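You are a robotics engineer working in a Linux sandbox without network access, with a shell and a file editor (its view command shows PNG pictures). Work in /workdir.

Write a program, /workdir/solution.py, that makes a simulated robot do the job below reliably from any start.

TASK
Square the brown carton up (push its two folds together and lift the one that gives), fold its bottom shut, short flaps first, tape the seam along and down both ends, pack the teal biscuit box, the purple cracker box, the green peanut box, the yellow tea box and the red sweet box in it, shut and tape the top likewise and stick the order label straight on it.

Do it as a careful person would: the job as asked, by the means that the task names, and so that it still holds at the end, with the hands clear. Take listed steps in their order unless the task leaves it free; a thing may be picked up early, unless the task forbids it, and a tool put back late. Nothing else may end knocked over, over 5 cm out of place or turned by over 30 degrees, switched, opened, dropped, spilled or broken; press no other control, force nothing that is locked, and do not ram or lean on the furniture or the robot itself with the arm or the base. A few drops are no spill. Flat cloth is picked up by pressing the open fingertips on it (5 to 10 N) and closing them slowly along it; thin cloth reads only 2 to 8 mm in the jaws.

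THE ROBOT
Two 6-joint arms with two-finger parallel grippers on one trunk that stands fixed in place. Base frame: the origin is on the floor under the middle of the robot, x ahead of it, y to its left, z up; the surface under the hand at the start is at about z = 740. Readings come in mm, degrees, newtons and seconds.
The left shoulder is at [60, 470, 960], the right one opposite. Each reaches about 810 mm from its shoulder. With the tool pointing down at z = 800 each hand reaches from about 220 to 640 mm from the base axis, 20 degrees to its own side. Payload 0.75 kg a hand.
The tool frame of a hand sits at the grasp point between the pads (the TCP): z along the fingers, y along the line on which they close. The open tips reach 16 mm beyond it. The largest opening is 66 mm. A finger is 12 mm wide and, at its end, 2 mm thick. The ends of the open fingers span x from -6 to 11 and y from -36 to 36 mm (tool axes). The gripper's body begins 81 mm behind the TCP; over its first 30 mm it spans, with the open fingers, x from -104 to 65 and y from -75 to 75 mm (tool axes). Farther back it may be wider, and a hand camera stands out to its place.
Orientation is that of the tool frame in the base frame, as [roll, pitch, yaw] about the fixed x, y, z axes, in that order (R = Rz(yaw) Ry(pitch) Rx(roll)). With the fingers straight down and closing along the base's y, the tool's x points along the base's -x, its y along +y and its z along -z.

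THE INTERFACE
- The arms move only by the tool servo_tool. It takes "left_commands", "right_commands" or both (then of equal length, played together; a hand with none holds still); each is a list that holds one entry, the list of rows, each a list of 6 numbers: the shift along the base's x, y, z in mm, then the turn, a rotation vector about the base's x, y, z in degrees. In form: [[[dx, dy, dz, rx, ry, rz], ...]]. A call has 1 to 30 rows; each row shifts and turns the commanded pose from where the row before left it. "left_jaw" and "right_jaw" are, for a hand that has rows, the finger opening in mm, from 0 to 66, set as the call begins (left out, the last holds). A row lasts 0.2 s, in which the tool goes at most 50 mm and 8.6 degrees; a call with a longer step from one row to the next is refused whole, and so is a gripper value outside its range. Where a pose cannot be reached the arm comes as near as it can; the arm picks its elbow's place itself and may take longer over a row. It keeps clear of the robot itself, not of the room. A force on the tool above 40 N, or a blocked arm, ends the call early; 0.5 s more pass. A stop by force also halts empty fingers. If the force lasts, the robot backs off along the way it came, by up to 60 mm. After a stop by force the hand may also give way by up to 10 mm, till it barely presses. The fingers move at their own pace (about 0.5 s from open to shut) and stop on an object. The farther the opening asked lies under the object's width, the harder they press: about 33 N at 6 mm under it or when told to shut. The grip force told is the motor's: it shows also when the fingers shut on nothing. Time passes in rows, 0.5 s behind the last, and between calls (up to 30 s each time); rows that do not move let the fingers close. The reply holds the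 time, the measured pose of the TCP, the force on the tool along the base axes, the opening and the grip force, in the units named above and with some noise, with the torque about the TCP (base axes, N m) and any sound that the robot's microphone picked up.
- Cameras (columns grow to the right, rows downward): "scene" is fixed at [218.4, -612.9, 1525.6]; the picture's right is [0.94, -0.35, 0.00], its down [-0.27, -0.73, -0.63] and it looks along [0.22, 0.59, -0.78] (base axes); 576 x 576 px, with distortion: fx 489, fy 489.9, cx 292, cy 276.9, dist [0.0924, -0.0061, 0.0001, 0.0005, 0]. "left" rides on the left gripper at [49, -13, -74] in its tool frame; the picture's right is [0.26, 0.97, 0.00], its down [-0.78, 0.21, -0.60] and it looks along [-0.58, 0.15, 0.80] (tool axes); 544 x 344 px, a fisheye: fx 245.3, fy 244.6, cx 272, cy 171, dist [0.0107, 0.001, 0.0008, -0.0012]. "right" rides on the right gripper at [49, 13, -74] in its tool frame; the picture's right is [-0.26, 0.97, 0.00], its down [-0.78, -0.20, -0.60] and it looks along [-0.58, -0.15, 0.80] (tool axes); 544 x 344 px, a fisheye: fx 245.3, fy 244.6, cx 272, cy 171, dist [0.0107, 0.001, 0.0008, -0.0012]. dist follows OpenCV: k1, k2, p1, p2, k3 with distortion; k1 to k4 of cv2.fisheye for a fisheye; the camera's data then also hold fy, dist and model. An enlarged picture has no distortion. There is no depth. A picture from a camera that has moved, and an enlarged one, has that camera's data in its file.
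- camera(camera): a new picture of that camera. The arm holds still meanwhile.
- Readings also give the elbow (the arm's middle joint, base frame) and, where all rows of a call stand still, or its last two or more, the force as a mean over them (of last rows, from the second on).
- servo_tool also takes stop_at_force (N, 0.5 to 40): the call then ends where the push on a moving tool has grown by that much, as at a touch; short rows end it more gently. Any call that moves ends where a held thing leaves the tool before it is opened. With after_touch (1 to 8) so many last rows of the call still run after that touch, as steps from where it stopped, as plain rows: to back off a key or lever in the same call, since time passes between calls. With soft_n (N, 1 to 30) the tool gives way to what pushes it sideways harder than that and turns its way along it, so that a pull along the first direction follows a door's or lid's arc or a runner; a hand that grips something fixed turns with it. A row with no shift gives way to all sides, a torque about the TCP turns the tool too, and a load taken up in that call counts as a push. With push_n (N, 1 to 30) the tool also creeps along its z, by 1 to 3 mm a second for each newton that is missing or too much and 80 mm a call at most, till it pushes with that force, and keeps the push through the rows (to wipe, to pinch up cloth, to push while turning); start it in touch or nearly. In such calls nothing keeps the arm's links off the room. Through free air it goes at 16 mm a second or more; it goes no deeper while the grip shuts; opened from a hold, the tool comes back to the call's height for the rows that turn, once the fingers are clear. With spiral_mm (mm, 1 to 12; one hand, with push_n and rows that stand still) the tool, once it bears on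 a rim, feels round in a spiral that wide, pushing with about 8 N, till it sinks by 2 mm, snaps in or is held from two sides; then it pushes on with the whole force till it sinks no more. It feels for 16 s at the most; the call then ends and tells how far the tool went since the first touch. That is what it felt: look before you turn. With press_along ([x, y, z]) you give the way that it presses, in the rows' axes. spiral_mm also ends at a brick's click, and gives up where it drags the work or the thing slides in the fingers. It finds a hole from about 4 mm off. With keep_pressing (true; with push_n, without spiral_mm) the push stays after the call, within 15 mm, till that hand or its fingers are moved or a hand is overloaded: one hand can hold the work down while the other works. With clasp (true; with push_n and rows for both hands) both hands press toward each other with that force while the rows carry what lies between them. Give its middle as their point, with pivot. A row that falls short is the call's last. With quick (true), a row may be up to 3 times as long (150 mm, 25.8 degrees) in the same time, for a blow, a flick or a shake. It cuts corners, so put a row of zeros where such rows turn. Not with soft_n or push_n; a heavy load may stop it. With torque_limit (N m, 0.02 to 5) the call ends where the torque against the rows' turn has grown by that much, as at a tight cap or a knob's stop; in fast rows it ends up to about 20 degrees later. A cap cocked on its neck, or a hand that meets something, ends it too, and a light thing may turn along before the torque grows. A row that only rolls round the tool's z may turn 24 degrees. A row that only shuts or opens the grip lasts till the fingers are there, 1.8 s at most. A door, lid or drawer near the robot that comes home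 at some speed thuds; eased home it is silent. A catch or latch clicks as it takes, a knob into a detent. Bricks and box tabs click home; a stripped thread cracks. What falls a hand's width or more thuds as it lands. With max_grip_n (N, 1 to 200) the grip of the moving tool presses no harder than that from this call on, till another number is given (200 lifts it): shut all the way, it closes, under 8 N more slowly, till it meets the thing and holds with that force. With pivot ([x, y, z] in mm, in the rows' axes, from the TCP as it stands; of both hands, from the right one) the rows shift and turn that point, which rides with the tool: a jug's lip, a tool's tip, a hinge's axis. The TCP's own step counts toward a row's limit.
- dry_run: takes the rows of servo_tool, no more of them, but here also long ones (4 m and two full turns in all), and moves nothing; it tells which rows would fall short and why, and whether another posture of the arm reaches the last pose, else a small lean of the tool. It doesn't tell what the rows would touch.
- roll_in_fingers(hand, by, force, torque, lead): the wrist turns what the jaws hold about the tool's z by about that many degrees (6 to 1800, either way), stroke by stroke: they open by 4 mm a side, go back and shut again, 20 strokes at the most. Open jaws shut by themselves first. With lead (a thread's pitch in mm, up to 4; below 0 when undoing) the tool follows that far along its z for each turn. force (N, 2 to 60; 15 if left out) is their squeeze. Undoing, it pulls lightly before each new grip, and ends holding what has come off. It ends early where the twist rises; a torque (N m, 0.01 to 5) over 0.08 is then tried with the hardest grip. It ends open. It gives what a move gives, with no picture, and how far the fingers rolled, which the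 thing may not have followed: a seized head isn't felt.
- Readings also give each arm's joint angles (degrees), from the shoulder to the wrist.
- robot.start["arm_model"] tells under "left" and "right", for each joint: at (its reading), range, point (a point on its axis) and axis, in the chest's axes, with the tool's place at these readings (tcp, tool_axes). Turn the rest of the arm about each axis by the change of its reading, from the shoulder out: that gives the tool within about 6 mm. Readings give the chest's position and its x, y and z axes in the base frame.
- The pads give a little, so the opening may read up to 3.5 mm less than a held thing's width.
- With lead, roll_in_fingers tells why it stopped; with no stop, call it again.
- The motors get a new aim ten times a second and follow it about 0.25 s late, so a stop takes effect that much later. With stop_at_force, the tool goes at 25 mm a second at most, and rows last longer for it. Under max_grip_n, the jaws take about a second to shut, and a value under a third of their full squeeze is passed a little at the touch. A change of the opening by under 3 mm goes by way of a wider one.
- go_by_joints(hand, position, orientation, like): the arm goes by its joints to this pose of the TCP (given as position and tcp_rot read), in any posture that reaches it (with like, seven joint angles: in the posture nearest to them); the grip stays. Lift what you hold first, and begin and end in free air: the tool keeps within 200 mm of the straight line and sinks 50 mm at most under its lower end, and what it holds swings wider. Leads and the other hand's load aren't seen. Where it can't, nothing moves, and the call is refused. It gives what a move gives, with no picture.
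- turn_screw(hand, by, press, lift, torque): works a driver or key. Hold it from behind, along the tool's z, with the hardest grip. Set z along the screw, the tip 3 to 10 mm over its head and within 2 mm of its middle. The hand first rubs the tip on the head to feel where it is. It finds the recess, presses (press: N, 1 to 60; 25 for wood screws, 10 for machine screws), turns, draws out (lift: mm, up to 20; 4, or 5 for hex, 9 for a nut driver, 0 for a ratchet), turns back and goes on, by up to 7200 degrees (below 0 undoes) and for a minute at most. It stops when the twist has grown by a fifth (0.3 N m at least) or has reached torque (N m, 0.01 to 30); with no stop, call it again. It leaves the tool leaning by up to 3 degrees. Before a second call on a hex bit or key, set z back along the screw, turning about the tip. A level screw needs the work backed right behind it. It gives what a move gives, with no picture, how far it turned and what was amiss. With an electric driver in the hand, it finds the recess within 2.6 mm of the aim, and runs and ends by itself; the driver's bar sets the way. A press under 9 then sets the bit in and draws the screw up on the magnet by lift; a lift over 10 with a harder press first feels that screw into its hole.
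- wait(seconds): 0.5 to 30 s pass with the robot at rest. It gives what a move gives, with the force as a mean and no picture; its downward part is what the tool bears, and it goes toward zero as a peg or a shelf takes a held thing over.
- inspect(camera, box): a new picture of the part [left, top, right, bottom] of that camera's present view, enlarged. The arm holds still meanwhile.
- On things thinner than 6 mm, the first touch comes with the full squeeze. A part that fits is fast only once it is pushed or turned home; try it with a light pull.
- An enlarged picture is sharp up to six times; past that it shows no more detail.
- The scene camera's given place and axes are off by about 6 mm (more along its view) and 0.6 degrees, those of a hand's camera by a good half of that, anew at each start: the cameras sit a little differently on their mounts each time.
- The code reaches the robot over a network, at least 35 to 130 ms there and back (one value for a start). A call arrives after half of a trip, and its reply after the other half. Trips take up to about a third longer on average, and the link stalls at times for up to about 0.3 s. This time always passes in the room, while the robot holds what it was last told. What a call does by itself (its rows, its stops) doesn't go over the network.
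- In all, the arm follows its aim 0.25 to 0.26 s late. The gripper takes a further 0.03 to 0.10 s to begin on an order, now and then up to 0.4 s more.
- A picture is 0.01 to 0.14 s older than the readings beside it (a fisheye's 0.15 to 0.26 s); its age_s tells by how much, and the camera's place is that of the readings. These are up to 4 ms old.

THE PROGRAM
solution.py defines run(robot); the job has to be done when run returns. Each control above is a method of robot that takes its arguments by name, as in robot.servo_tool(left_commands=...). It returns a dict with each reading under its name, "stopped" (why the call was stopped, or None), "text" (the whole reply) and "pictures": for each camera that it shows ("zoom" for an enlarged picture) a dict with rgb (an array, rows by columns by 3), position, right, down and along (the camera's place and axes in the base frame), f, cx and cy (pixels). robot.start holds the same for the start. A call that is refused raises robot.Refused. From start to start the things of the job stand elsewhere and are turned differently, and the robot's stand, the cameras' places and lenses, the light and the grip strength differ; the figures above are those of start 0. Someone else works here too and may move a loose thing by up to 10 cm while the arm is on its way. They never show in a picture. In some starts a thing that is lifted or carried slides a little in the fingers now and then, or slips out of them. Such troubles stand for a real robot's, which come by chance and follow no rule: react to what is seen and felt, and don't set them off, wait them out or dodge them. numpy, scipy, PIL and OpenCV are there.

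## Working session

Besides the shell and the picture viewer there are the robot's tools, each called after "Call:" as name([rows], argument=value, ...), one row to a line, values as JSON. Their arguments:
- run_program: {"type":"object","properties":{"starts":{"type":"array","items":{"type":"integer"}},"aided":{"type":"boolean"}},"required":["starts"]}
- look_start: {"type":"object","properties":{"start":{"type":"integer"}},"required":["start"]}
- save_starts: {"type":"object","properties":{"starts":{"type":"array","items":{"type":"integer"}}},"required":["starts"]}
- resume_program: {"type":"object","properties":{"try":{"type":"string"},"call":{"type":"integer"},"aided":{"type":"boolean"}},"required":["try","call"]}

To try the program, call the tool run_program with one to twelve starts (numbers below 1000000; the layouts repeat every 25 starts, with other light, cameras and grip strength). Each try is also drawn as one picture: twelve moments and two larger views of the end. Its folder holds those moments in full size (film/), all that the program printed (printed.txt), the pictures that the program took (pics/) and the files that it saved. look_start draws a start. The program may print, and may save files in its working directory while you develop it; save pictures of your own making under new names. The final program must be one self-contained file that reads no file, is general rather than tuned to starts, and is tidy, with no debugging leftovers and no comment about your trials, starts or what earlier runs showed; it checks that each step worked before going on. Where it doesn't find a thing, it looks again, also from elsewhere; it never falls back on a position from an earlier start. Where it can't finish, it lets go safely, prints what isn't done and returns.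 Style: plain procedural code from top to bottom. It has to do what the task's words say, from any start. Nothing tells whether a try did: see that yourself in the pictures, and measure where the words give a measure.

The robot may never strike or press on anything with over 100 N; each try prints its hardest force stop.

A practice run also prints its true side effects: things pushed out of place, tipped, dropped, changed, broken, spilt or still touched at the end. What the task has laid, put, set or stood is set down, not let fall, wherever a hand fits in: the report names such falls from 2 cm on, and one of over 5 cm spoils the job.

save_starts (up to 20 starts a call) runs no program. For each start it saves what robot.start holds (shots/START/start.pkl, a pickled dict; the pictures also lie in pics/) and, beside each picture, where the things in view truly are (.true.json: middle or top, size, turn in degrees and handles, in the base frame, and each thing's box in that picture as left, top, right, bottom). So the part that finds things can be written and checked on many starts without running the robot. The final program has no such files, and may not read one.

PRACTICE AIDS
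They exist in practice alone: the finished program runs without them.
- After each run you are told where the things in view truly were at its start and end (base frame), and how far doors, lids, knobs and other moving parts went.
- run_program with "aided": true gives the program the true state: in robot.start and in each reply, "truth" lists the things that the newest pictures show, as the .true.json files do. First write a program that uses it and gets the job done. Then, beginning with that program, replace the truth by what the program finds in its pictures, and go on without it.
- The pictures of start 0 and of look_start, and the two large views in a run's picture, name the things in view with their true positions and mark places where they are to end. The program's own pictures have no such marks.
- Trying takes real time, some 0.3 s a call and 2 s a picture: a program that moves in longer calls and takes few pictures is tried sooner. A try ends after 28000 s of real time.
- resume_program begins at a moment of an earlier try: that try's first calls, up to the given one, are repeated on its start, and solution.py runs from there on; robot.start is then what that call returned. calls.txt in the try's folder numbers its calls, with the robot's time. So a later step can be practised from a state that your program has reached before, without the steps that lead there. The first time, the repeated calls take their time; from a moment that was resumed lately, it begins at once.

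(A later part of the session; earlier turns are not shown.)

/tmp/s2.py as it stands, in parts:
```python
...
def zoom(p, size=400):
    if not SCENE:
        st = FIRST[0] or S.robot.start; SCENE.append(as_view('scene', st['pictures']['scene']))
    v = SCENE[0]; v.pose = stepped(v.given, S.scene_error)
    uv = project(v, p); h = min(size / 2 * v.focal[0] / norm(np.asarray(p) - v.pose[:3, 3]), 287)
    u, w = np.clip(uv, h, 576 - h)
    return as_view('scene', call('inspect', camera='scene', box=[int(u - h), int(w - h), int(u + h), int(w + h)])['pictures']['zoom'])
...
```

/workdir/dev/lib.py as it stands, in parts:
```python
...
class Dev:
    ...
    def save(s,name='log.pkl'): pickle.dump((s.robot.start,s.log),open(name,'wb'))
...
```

```bash
cd /workdir; python3 - <<'E'
from PIL import Image, ImageDraw
import glob,re
im=Image.new('RGB',(1500,1500))
for k,s in enumerate((227,228,229,230,232,233,236,248,249)):
    f=sorted(glob.glob(f'runs/086_start{s}/pics/*zoom.png'),key=lambda p:int(re.findall(r'(\d+)_zoom',p)[0]))[-1]
    a=Image.open(f).convert('RGB'); a=a.resize((500,500)); ImageDraw.Draw(a).text((5,5),str(s),fill='yellow'); im.paste(a,(k%3*500,k//3*500))
im.save('/tmp/ends.png')
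E
cat src/80_pack.py
```

```text
# ---------------------------------------------------------------- packing

GRIP_DEPTH, GRIP_INSET, PACK_TILT, ROOMY = 10, 15, 26, 26
UNDERSIDE = vec(12.3, 0, 0)


def box_grasp(name, turn, along, tilt, roll=0, depth=GRIP_DEPTH):
    """The tool pose in a box's frame."""
    return pose(R=rz(turn)) @ tip(vec(along, 0, S.sizes[name][2] / 2 - depth), aim(0, tilt, roll))


def from_above(T, cost=0.0, **more):
    return laden([shifted(T, UP * 55 - T[:3, 2] * 15), T], cost, **more)


def packing_grasps(name, T):
    grasps = [(box_grasp(name, turn, S.sizes[name][0] / 2 - GRIP_INSET, tilt), tilt) for turn in (0, 180) for tilt in (14, 20, 26)]
    return [from_above(T @ grasp, (tilt - 14) / 3, grasp=grasp) for grasp, tilt in grasps]


def jaw_for(name):
    return min(66, S.sizes[name][1] + 20)


def holds_box(arm, name):
    return -5 < opening(arm) - S.sizes[name][1] < 3


def straddle(arm, T):
    """Lowers the open fingers astride a box. If one of them lands on it, the twist on the wrist tells which way to move over."""
    for _ in range(4):
        run_way(arm, shifted(T, UP * 20))
        settle(arm)
        before = vec(*S.reading[arm + "_moment"])
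        run_way(arm, T, speed=10)
        if (where(arm) - T)[2, 3] < 9:
            settle(arm)
        if (where(arm) - T)[2, 3] < 5:
            return True
        twist = (S.reading[arm + "_moment"] - before) @ T[:3, 0]
        run_way(arm, shifted(T, UP * 20))
        T = shifted(T, T[:3, 1] * (-6 if twist > 0 else 6))
    return False


def pick_box(arm, name, options):
    """Grips the box in the best of these ways and lifts it."""
    park(ARMS[arm == "left"])
    best = close_in(arm, name, options, jaw_for(name))
    above, T = best.way
    S.mislaid.add(name)
    if straddle(arm, T):
        run_way(arm, goal(arm), 0, hold=3)
    mark("gripped")
    if not holds_box(arm, name):
        raise Trouble(f"the fingers missed the {name} box")
    to_tool = inverse(best.grasp)
    take_up(arm, load_of(name, [block(to_tool, S.sizes[name])], 1, to_tool[:3, 3]), best.grasp)
    run_way(arm, shifted(above, (goal(arm) - T)[:3, 3]), speed=18)
    mark("lifted")
    if not holds_box(arm, name):
        raise Trouble(f"the {name} box slipped in the fingers")


def put_box(arm, name, places):
    best = approach(arm, places, opening(arm), f"a place for the {name} box", least=-2)
    T = best.way[1]
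    run_way(arm, shifted(T, UP * 12))
    settle(arm)
    run_regardless(arm, shifted(T, -UP), speed=8, hold=1)
    S.load[arm] = EMPTY
    note_place(name, T @ inverse(S.held))
    run_way(arm, goal(arm), jaw_for(name), hold=2)
    run_way(arm, best.way[0], speed=20)


def packer_for(name, T, packers, least):
    """The arm that can grip a box lying so in the way that packing needs, if there is one."""
    ranked = [(best.score, arm) for arm in packers if (best := choose(arm, packing_grasps(name, T), jaw_for(name), [name, *ARMS], least=5))]
    return max(ranked)[1] if ranked and max(ranked)[0] > least else None


def handy_places(name, carrier, packers):
    """Places on the table from which the box can be packed, the likeliest first."""
    places = []
    for arm, x, y, swing in itertools.product(packers, range(345, 630, 35), range(-330, 340, 35), (0, -25, 25)):
        reach = [norm((x, y) - SHOULDER[a][:2]) for a in (arm, carrier)]
        T = on_table(x, y, heading((x, y) - SHOULDER[arm][:2]) + swing, S.sizes[name][2] / 2)
        if max(reach) < 690 and y < S.leftmost and (room := free_round(name, [block(T, S.sizes[name])])) > 20:
            places.append((sum(max(0, r - 540) for r in reach) + abs(swing) - 2 * min(room, 50), T))
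    return (T for _, T in sorted(places, key=lambda place: place[0]) if packer_for(name, T, packers, 16))


def any_grasps(name, T):
    grasps = [(box_grasp(name, turn, along * S.sizes[name][0], tilt, roll, 14), tilt / 15 + abs(along) * 4)
              for turn in (0, 180) for along in (0, -0.3) for tilt in (0, 18, 34, 48) for roll in (0, 180)]
    return [from_above(T @ grasp, cost, grasp=grasp) for grasp, cost in grasps]


def on_end(name):
    return S.sizes[name][2] > S.sizes[name][0]


def carrying(name, packers):
    """The move that lays the box in a handy place, if a hand can grip it where it is."""
    ranked = [(best.score, arm, best) for arm in ARMS for grasp in any_grasps(name, S.place[name])
              if (best := choose(arm, [grasp], jaw_for(name), [name, *ARMS], least=5))]
    places = {arm: list(itertools.islice(handy_places(name, arm, packers), 80)) for arm in {entry[1] for entry in ranked}}
    sink, tips = ((S.sizes[name][2] - S.sizes[name][0]) / 2, (-90, 90)) if on_end(name) else (0, (0,))
    layings = [pose(-UP * sink, rz(turn) @ ry(over)) for turn in (0, 180) for over in tips]
    for _, arm, grasp in sorted(ranked, key=lambda entry: -entry[0]):
        ends = [from_above(T @ laying @ grasp.grasp, k / 5) for k, T in enumerate(places[arm]) for laying in layings]
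        if end := choose(arm, ends, jaw_for(name), [name, *ARMS], least=8):
            return functools.partial(carry_box, arm, name, laden(grasp.way, grasp=grasp.grasp), laden(end.way))
    return None


def carry_box(arm, name, grasp, end):
    pick_box(arm, name, [grasp])
    put_box(arm, name, [end])
    if on_end(name):
        S.sizes[name] = BOXES[name]
        note_place(name, on_table(*S.place[name][:2, 3], heading(S.place[name][:3, 2]), BOXES[name][2] / 2))


def can_grip(name):
    return any(choose(arm, any_grasps(name, S.place[name]), jaw_for(name), [name, *ARMS], least=5) for arm in ARMS)


@functools.cache
def within_reach(name, x, y, turn):
    """Whether a hand could grip the box there if nothing else were on the table."""
    grasps, things = any_grasps(name, on_table(x, y, turn, S.sizes[name][2] / 2)), [*BOXES, "carton", *ARMS]
    return any(choose(arm, grasps, jaw_for(name), things, least=5) for arm in ARMS)


def pulling_options(arm, name, berth):
    """The fingers' undersides bear on a far edge of the box's top and pull it to where it can be gripped, or at least nearer.

    It is to end this far from the other things.
    """
    T, size = S.place[name], S.sizes[name]
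    outwards, options = heading(T[:3, 3] - SHOULDER[arm]), []
    for side, slant, distance in itertools.product(range(4), (0, -18, 18, -35, 35), (45, 80, 120)):
        edge = T @ pose(R=rz(90 * side)) @ pose((size[side % 2] / 2, 0, size[2] / 2))
        pull = rz(turn_of(edge) + slant)[:, 0] * -distance
        x, y, _ = T[:3, 3] + pull
        before, after = (norm(at - SHOULDER[arm][:2]) for at in (T[:2, 3], (x, y)))
        if abs(wrap(turn_of(edge) - outwards)) > 75 or before > 780 or after < 330 or x < 310 or y > max(S.leftmost - 6, T[1, 3] + 2):
            continue
        room = free_round(name, [block(shifted(T, pull), size)])
        if room < berth or free_round(name, [block(shifted(T, pull * t), size) for t in (0.25, 0.5, 0.75)]) < 5:
            continue
        if not ((handy := within_reach(name, round(x / 8) * 8, round(y / 8) * 8, round(turn_of(T) / 4) * 4)) or after < before - 35):
            continue
        cost = max(after - 540, 0) / 4 - min(room, 35) / 2 + distance / 20 + abs(slant) / 8 - 30 * handy
        for along, swing, tilt in itertools.product((0, -0.28, 0.28), (0, -20, 20), (38, 46, 54, 62, 69)):
            press = tip(apply(edge, (0, along * size[1 - side % 2], 0)), aim(outwards + swing, tilt), UNDERSIDE)
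            askew, end = abs(wrap(turn_of(edge) - outwards - swing)), shifted(press, pull)
            if askew < 60:
                way = [shifted(press, UP * 40), press, end, shifted(end, UP * 50)]
                options.append(option(way, cost + askew / 10 + abs(along) * 12 + max(0, tilt - 50) / 2, arm=arm))
    return options


def pulling(name, berth):
    """The move that pulls the box nearer, if a hand can do that."""
    pulls = [best for arm in ARMS if (best := choose(arm, pulling_options(arm, name, berth), 4, [name, *ARMS]))]
    return functools.partial(pull_box, best_of(pulls).arm, name, best_of(pulls).way) if pulls else None


def pull_box(arm, name, way):
    park(ARMS[arm == "left"])
    _, press, end, away = close_in(arm, name, [option(way)], 4).way
    pull = (end - press)[:3, 3]
    S.mislaid.add(name)
    run_way(arm, shifted(press, UP * 14))
    settle(arm)
    run_way(arm, [press, pressing(press, -UP * 5)], speed=6, hold=1)
    mark("pressed")
    run_way(arm, pressing(end, unit(pull) * 2 - UP * 5), speed=10, hold=1)
    mark("dragged")
    run_way(arm, [end, away], speed=15)
    note_place(name, shifted(S.place[name], pull))
    find(name)


def next_move(packers):
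    """Packs the next box or else makes one easier to get at, if that can be done. The smallest box is kept for the top."""
    names = [name for name in BOXES if name not in S.packed]
    for group, berth in ((names[:-1], ROOMY), (names[-1:], ROOMY), (names, 8)) if packers else ():
        for name in group:
            if not on_end(name) and (arm := packer_for(name, S.place[name], packers, 10)):
                return functools.partial(pack_box, arm, name)
        awkward = [name for name in group if on_end(name) or not packer_for(name, S.place[name], ARMS, 10)]
        moves = itertools.chain((carrying(name, packers) for name in group if berth == ROOMY),
                                (carrying(name, ARMS) for name in awkward if berth == ROOMY), (pulling(name, berth) for name in awkward))
        if found := next(filter(None, moves), None):
            return found
    return None


def in_carton(carton, u, z):
    """The hand leans across the carton, so that its two cameras pass the long flaps."""
    return carton.pose @ tip(vec(u, -44, z), ry(-u / 5) @ aim(-90, PACK_TILT))


def packers_of(carton, least=-math.inf):
    way = [in_carton(carton, *place) for place in ((0, 262), (-37, 102), (-37, 57), (37, 57), (37, 102))]
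    return [arm for arm in ARMS if task(arm, [laden(way)], 50) > least]


def slot(widths):
    """For the last of the boxes with these widths: where along the carton it is lowered, how far it pushes and where it stays.

    The hand fits only into the middle, so each box is lowered there and pushes the one before it aside. The fifth goes on top.
    """
    first, second, third = (widths + [0, 0])[:3]
    right, left = max(-37, first + second / 2 - 108.5), min(37, 108.5 - second - third / 2)
    gaps = [(right - second / 2 + face) / 2 for face in (34 - second / 2, left - 1 - third / 2)]
    return ((-30,) * 3, (29, right, 34), (gaps[0], left, left - 1), (gaps[1],) * 3, (0,) * 3)[len(widths) - 1]


def lies_in_carton(name, views):
    inside = S.carton.pose @ pose(UP * 55)
    return any(colour_area(view, name, inside, (HALF_LONG - 8, HALF_WIDE - 8)) > 500 for view in views)


def pack_box(arm, name):
    pick_box(arm, name, packing_grasps(name, S.place[name]))
    lowered, pushed, stays = slot([S.sizes[box][1] for box in S.packed + [name]])
    floor = 8 + (max(S.sizes[box][2] for box in S.packed[2:]) if len(S.packed) == 4 else 0)
    height = max(57, floor + 2 - apply(in_carton(standing(np.eye(4), 0), 0, 0), S.load[arm].points)[:, 2].min())
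    way = [in_carton(S.carton, u, z) for u, z in ((0, 262), (lowered, height + 45), (lowered, height))]
    _, inside, down = close_in(arm, "carton", [laden(way)], opening(arm), least=-2).way
    settle(arm, within=4)
    run_way(arm, inside, speed=20)
    settle(arm)
    mark("in")
    run_regardless(arm, down, speed=8)
    mark("down")
    if pushed != lowered:
        run_regardless(arm, in_carton(S.carton, pushed, height), speed=8, hold=1)
        mark("pushed")
        run_regardless(arm, in_carton(S.carton, stays, height), speed=12)
    run_way(arm, goal(arm), S.sizes[name][1] + 11, hold=2)
    S.load[arm] = EMPTY
    S.packed.append(name)
    mark("released")
    run_way(arm, [in_carton(S.carton, stays, height + 45), in_carton(S.carton, 0, 235)], speed=25)
    views = views_near("carton")
    if not (lies_in_carton(name, views) or lies_in_carton(name, peer(middle_of("carton"), UP))):
        S.doubts.append(f"the {name} box was not seen in the carton")
    spot("carton", views)
```

View /tmp/ends.png

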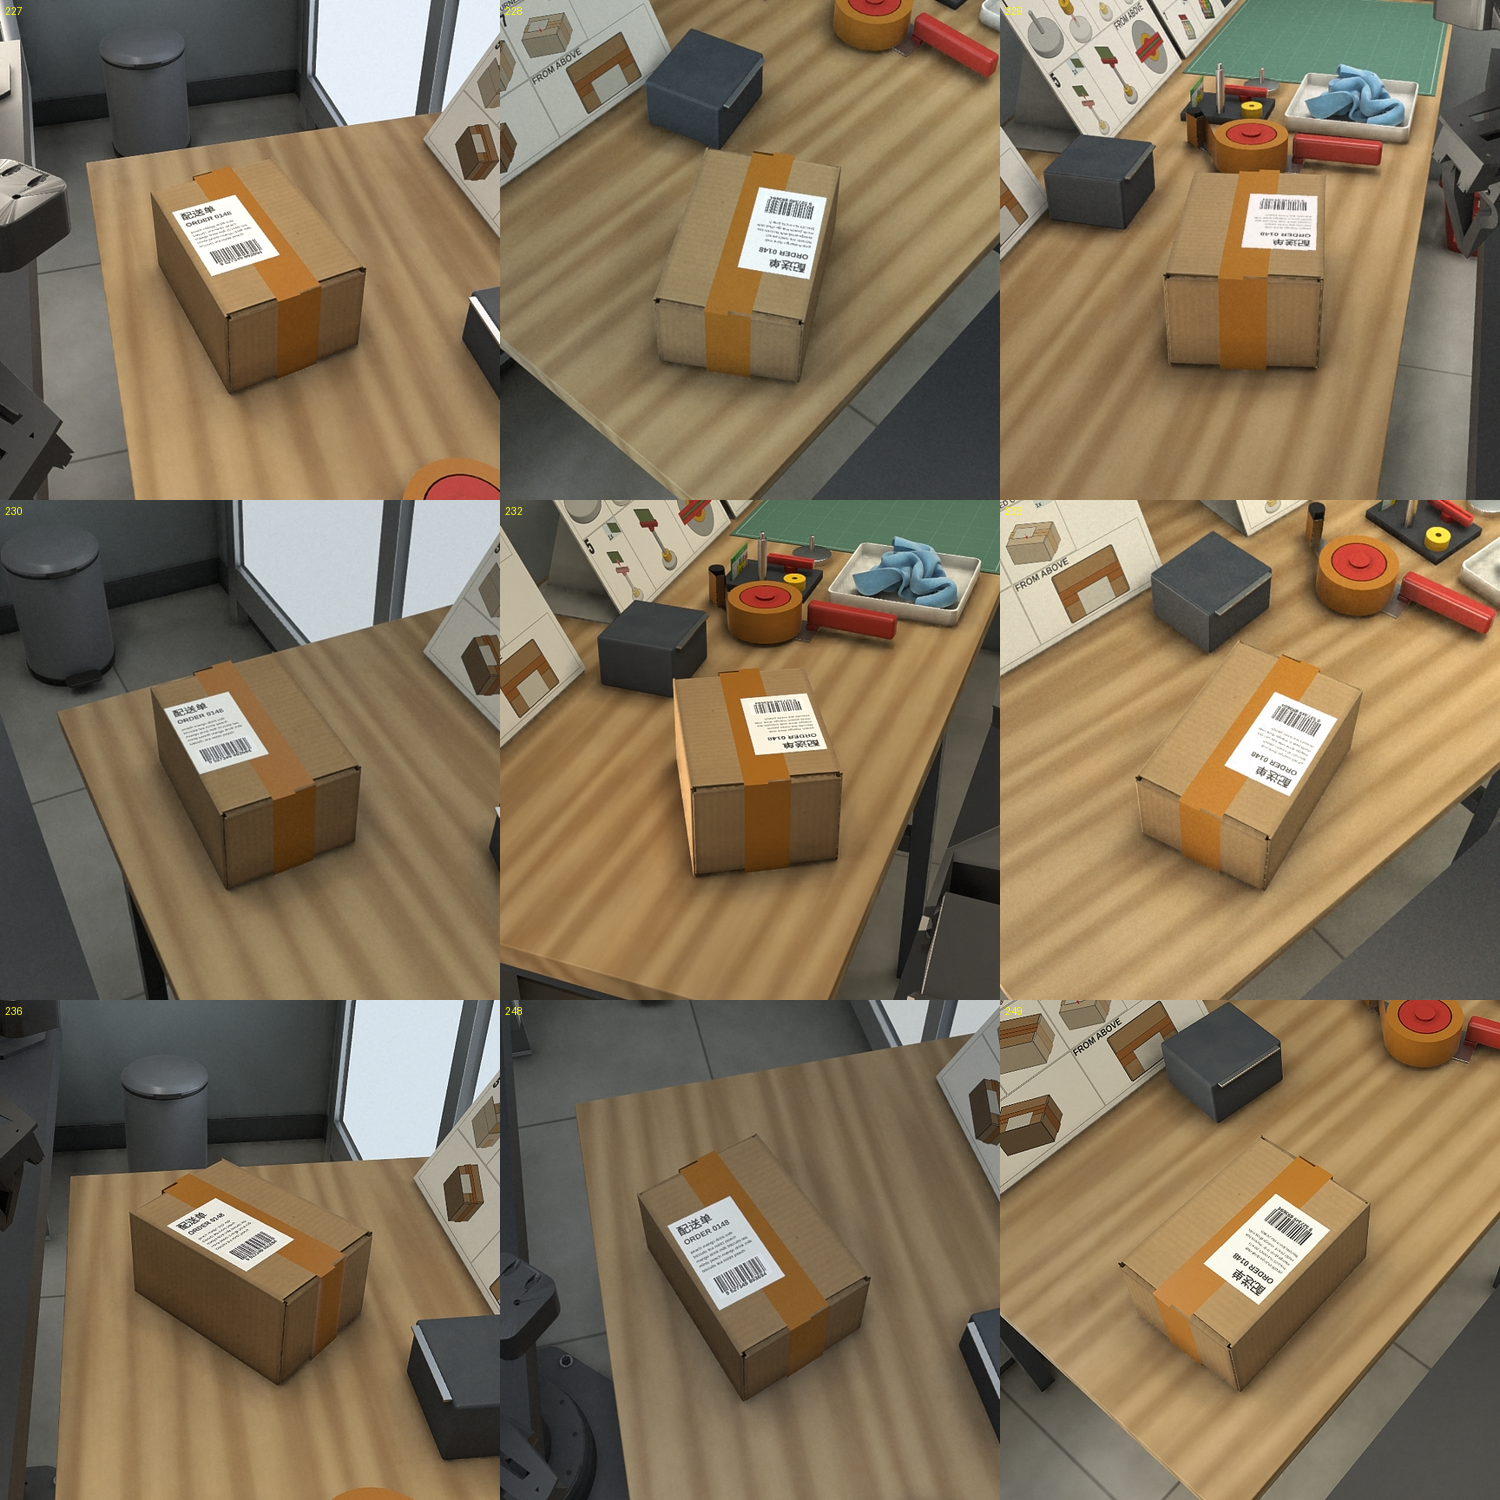

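View /workdir/runs/086_start231/film.png

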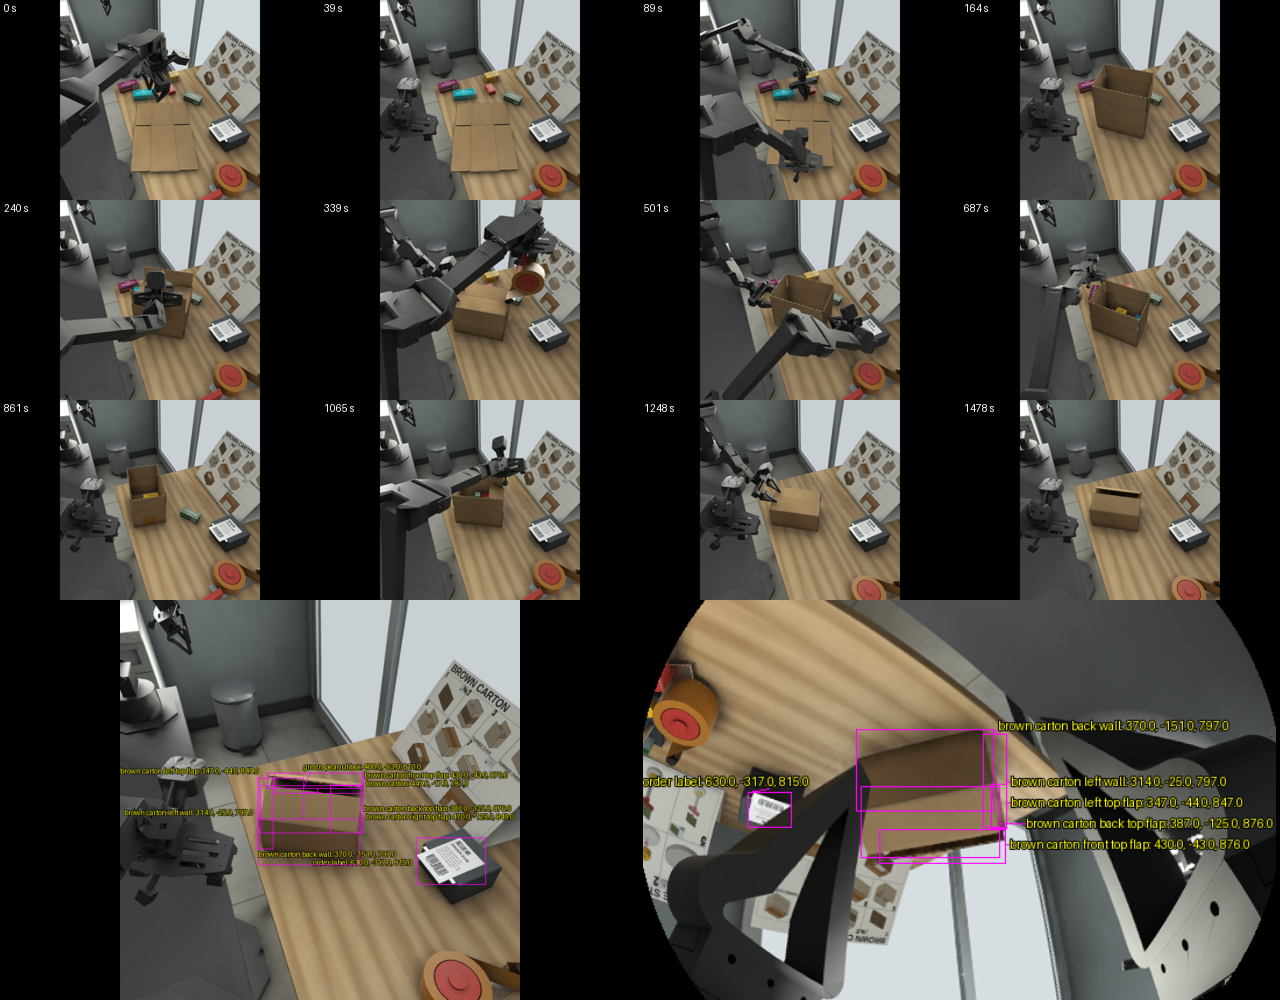

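View /workdir/runs/086_start226/film.png

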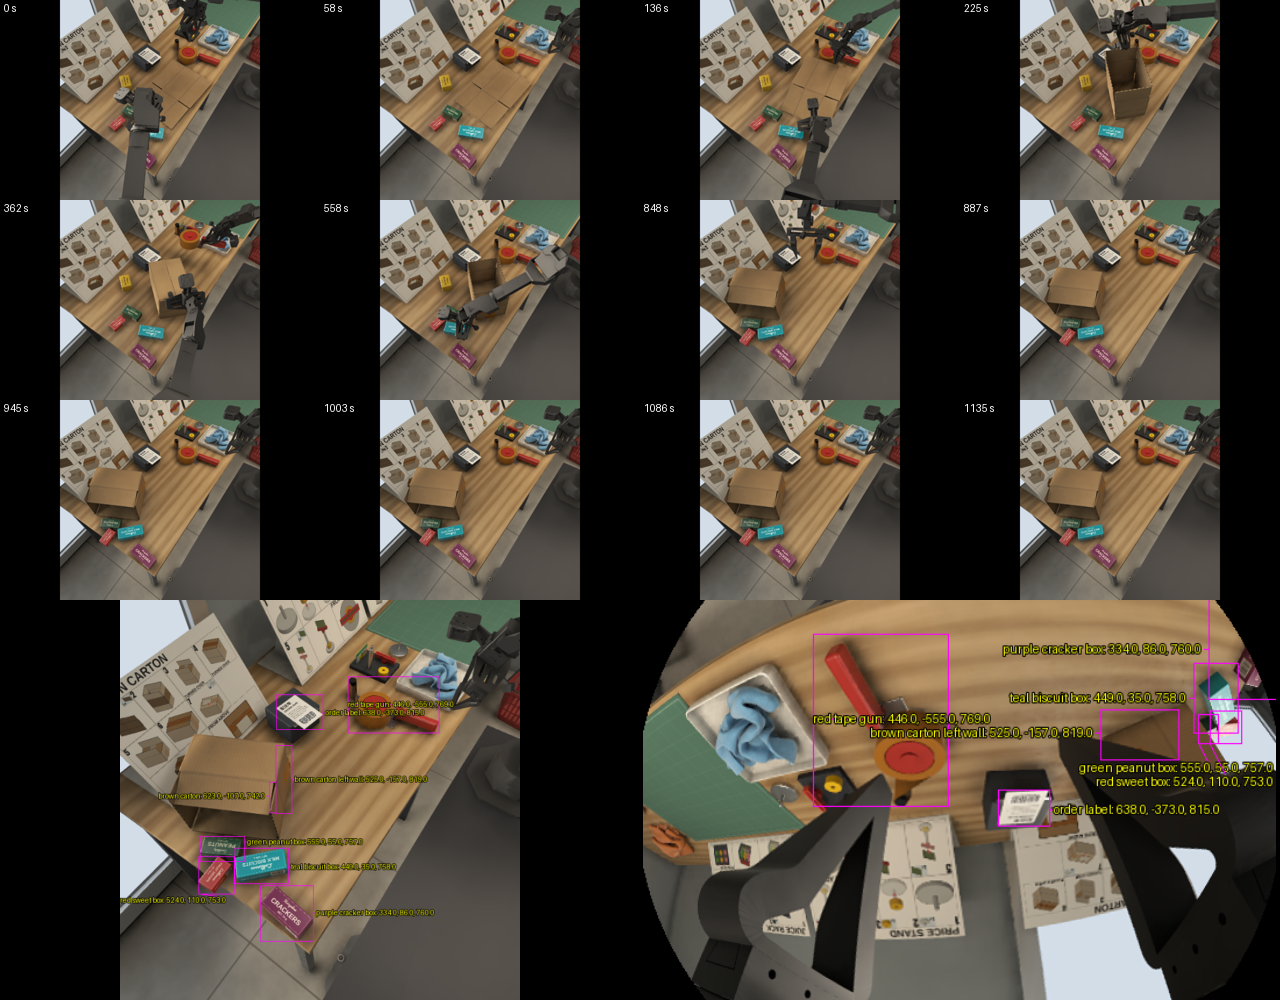

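View /workdir/runs/086_start225/film.png

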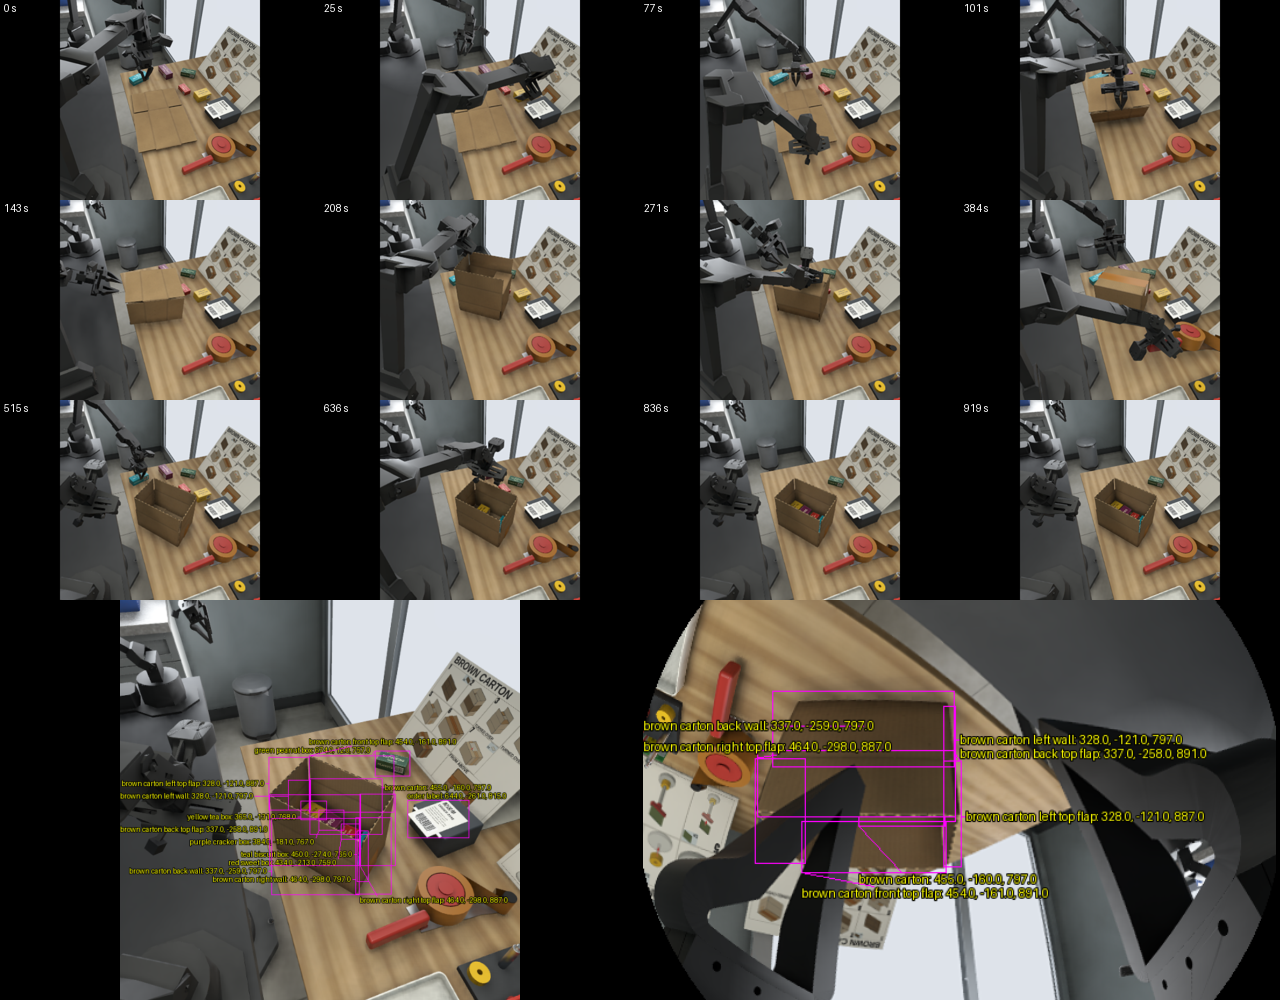

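```bash
cd /workdir; cmp solution.py runs/086_start249/solution.py && echo "identical to the tried file"; python3 - <<'E'
from PIL import Image, ImageDraw
import glob
im=Image.new('RGB',(1500,1500))
for k,s in enumerate((227,228,229,230,232,233,236,248,249)):
    a=Image.open(sorted(glob.glob(f'runs/086_start{s}/film/*.png'))[-1]).convert('RGB'); a.thumbnail((500,500)); ImageDraw.Draw(a).text((5,5),str(s),fill='yellow'); im.paste(a,(k%3*500,k//3*500))
im.save('/tmp/wide.png')
E
grep -l "Not confirmed\|Stopped" runs/086_start*/printed.txt
```

```text
identical to the tried file
runs/086_start225/printed.txt
runs/086_start226/printed.txt
runs/086_start231/printed.txt
```

View /tmp/wide.png

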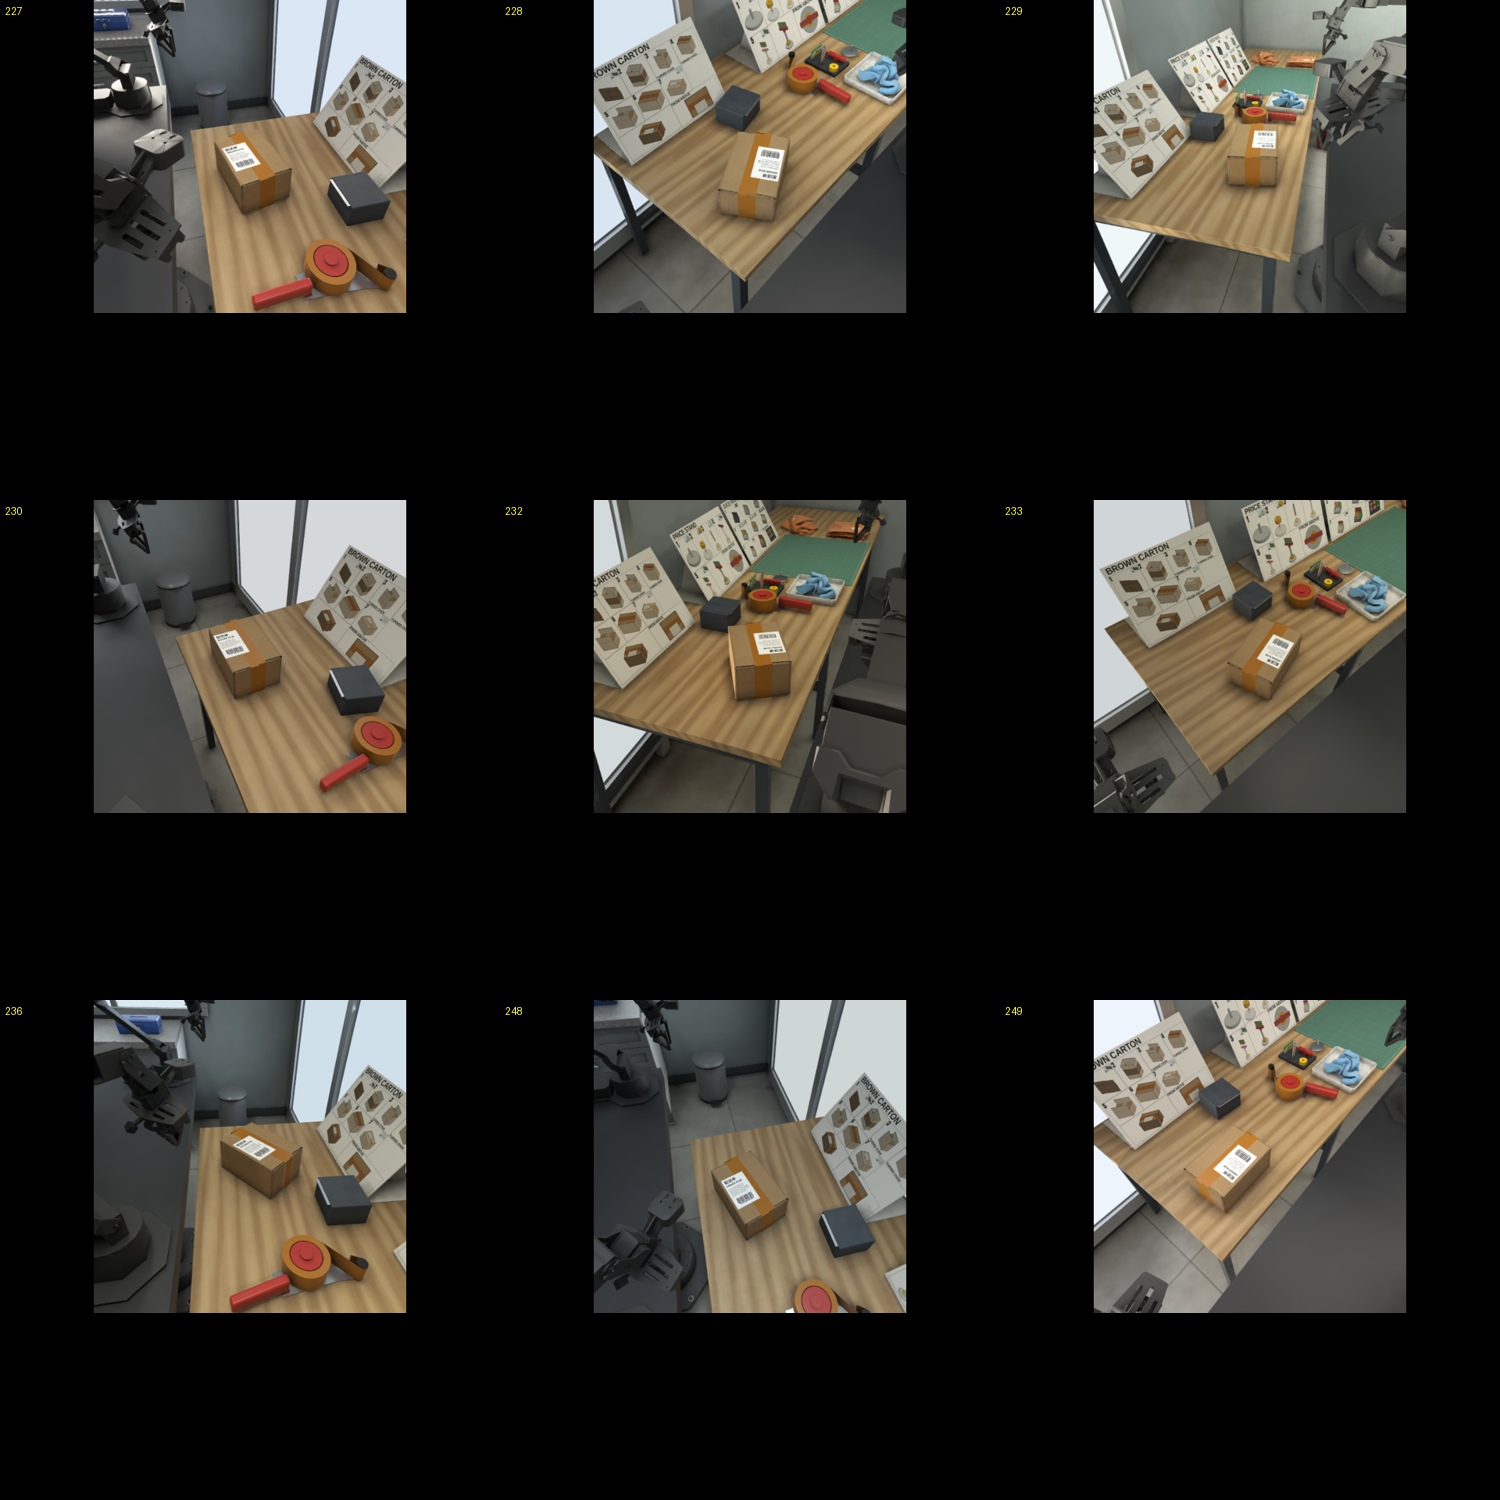

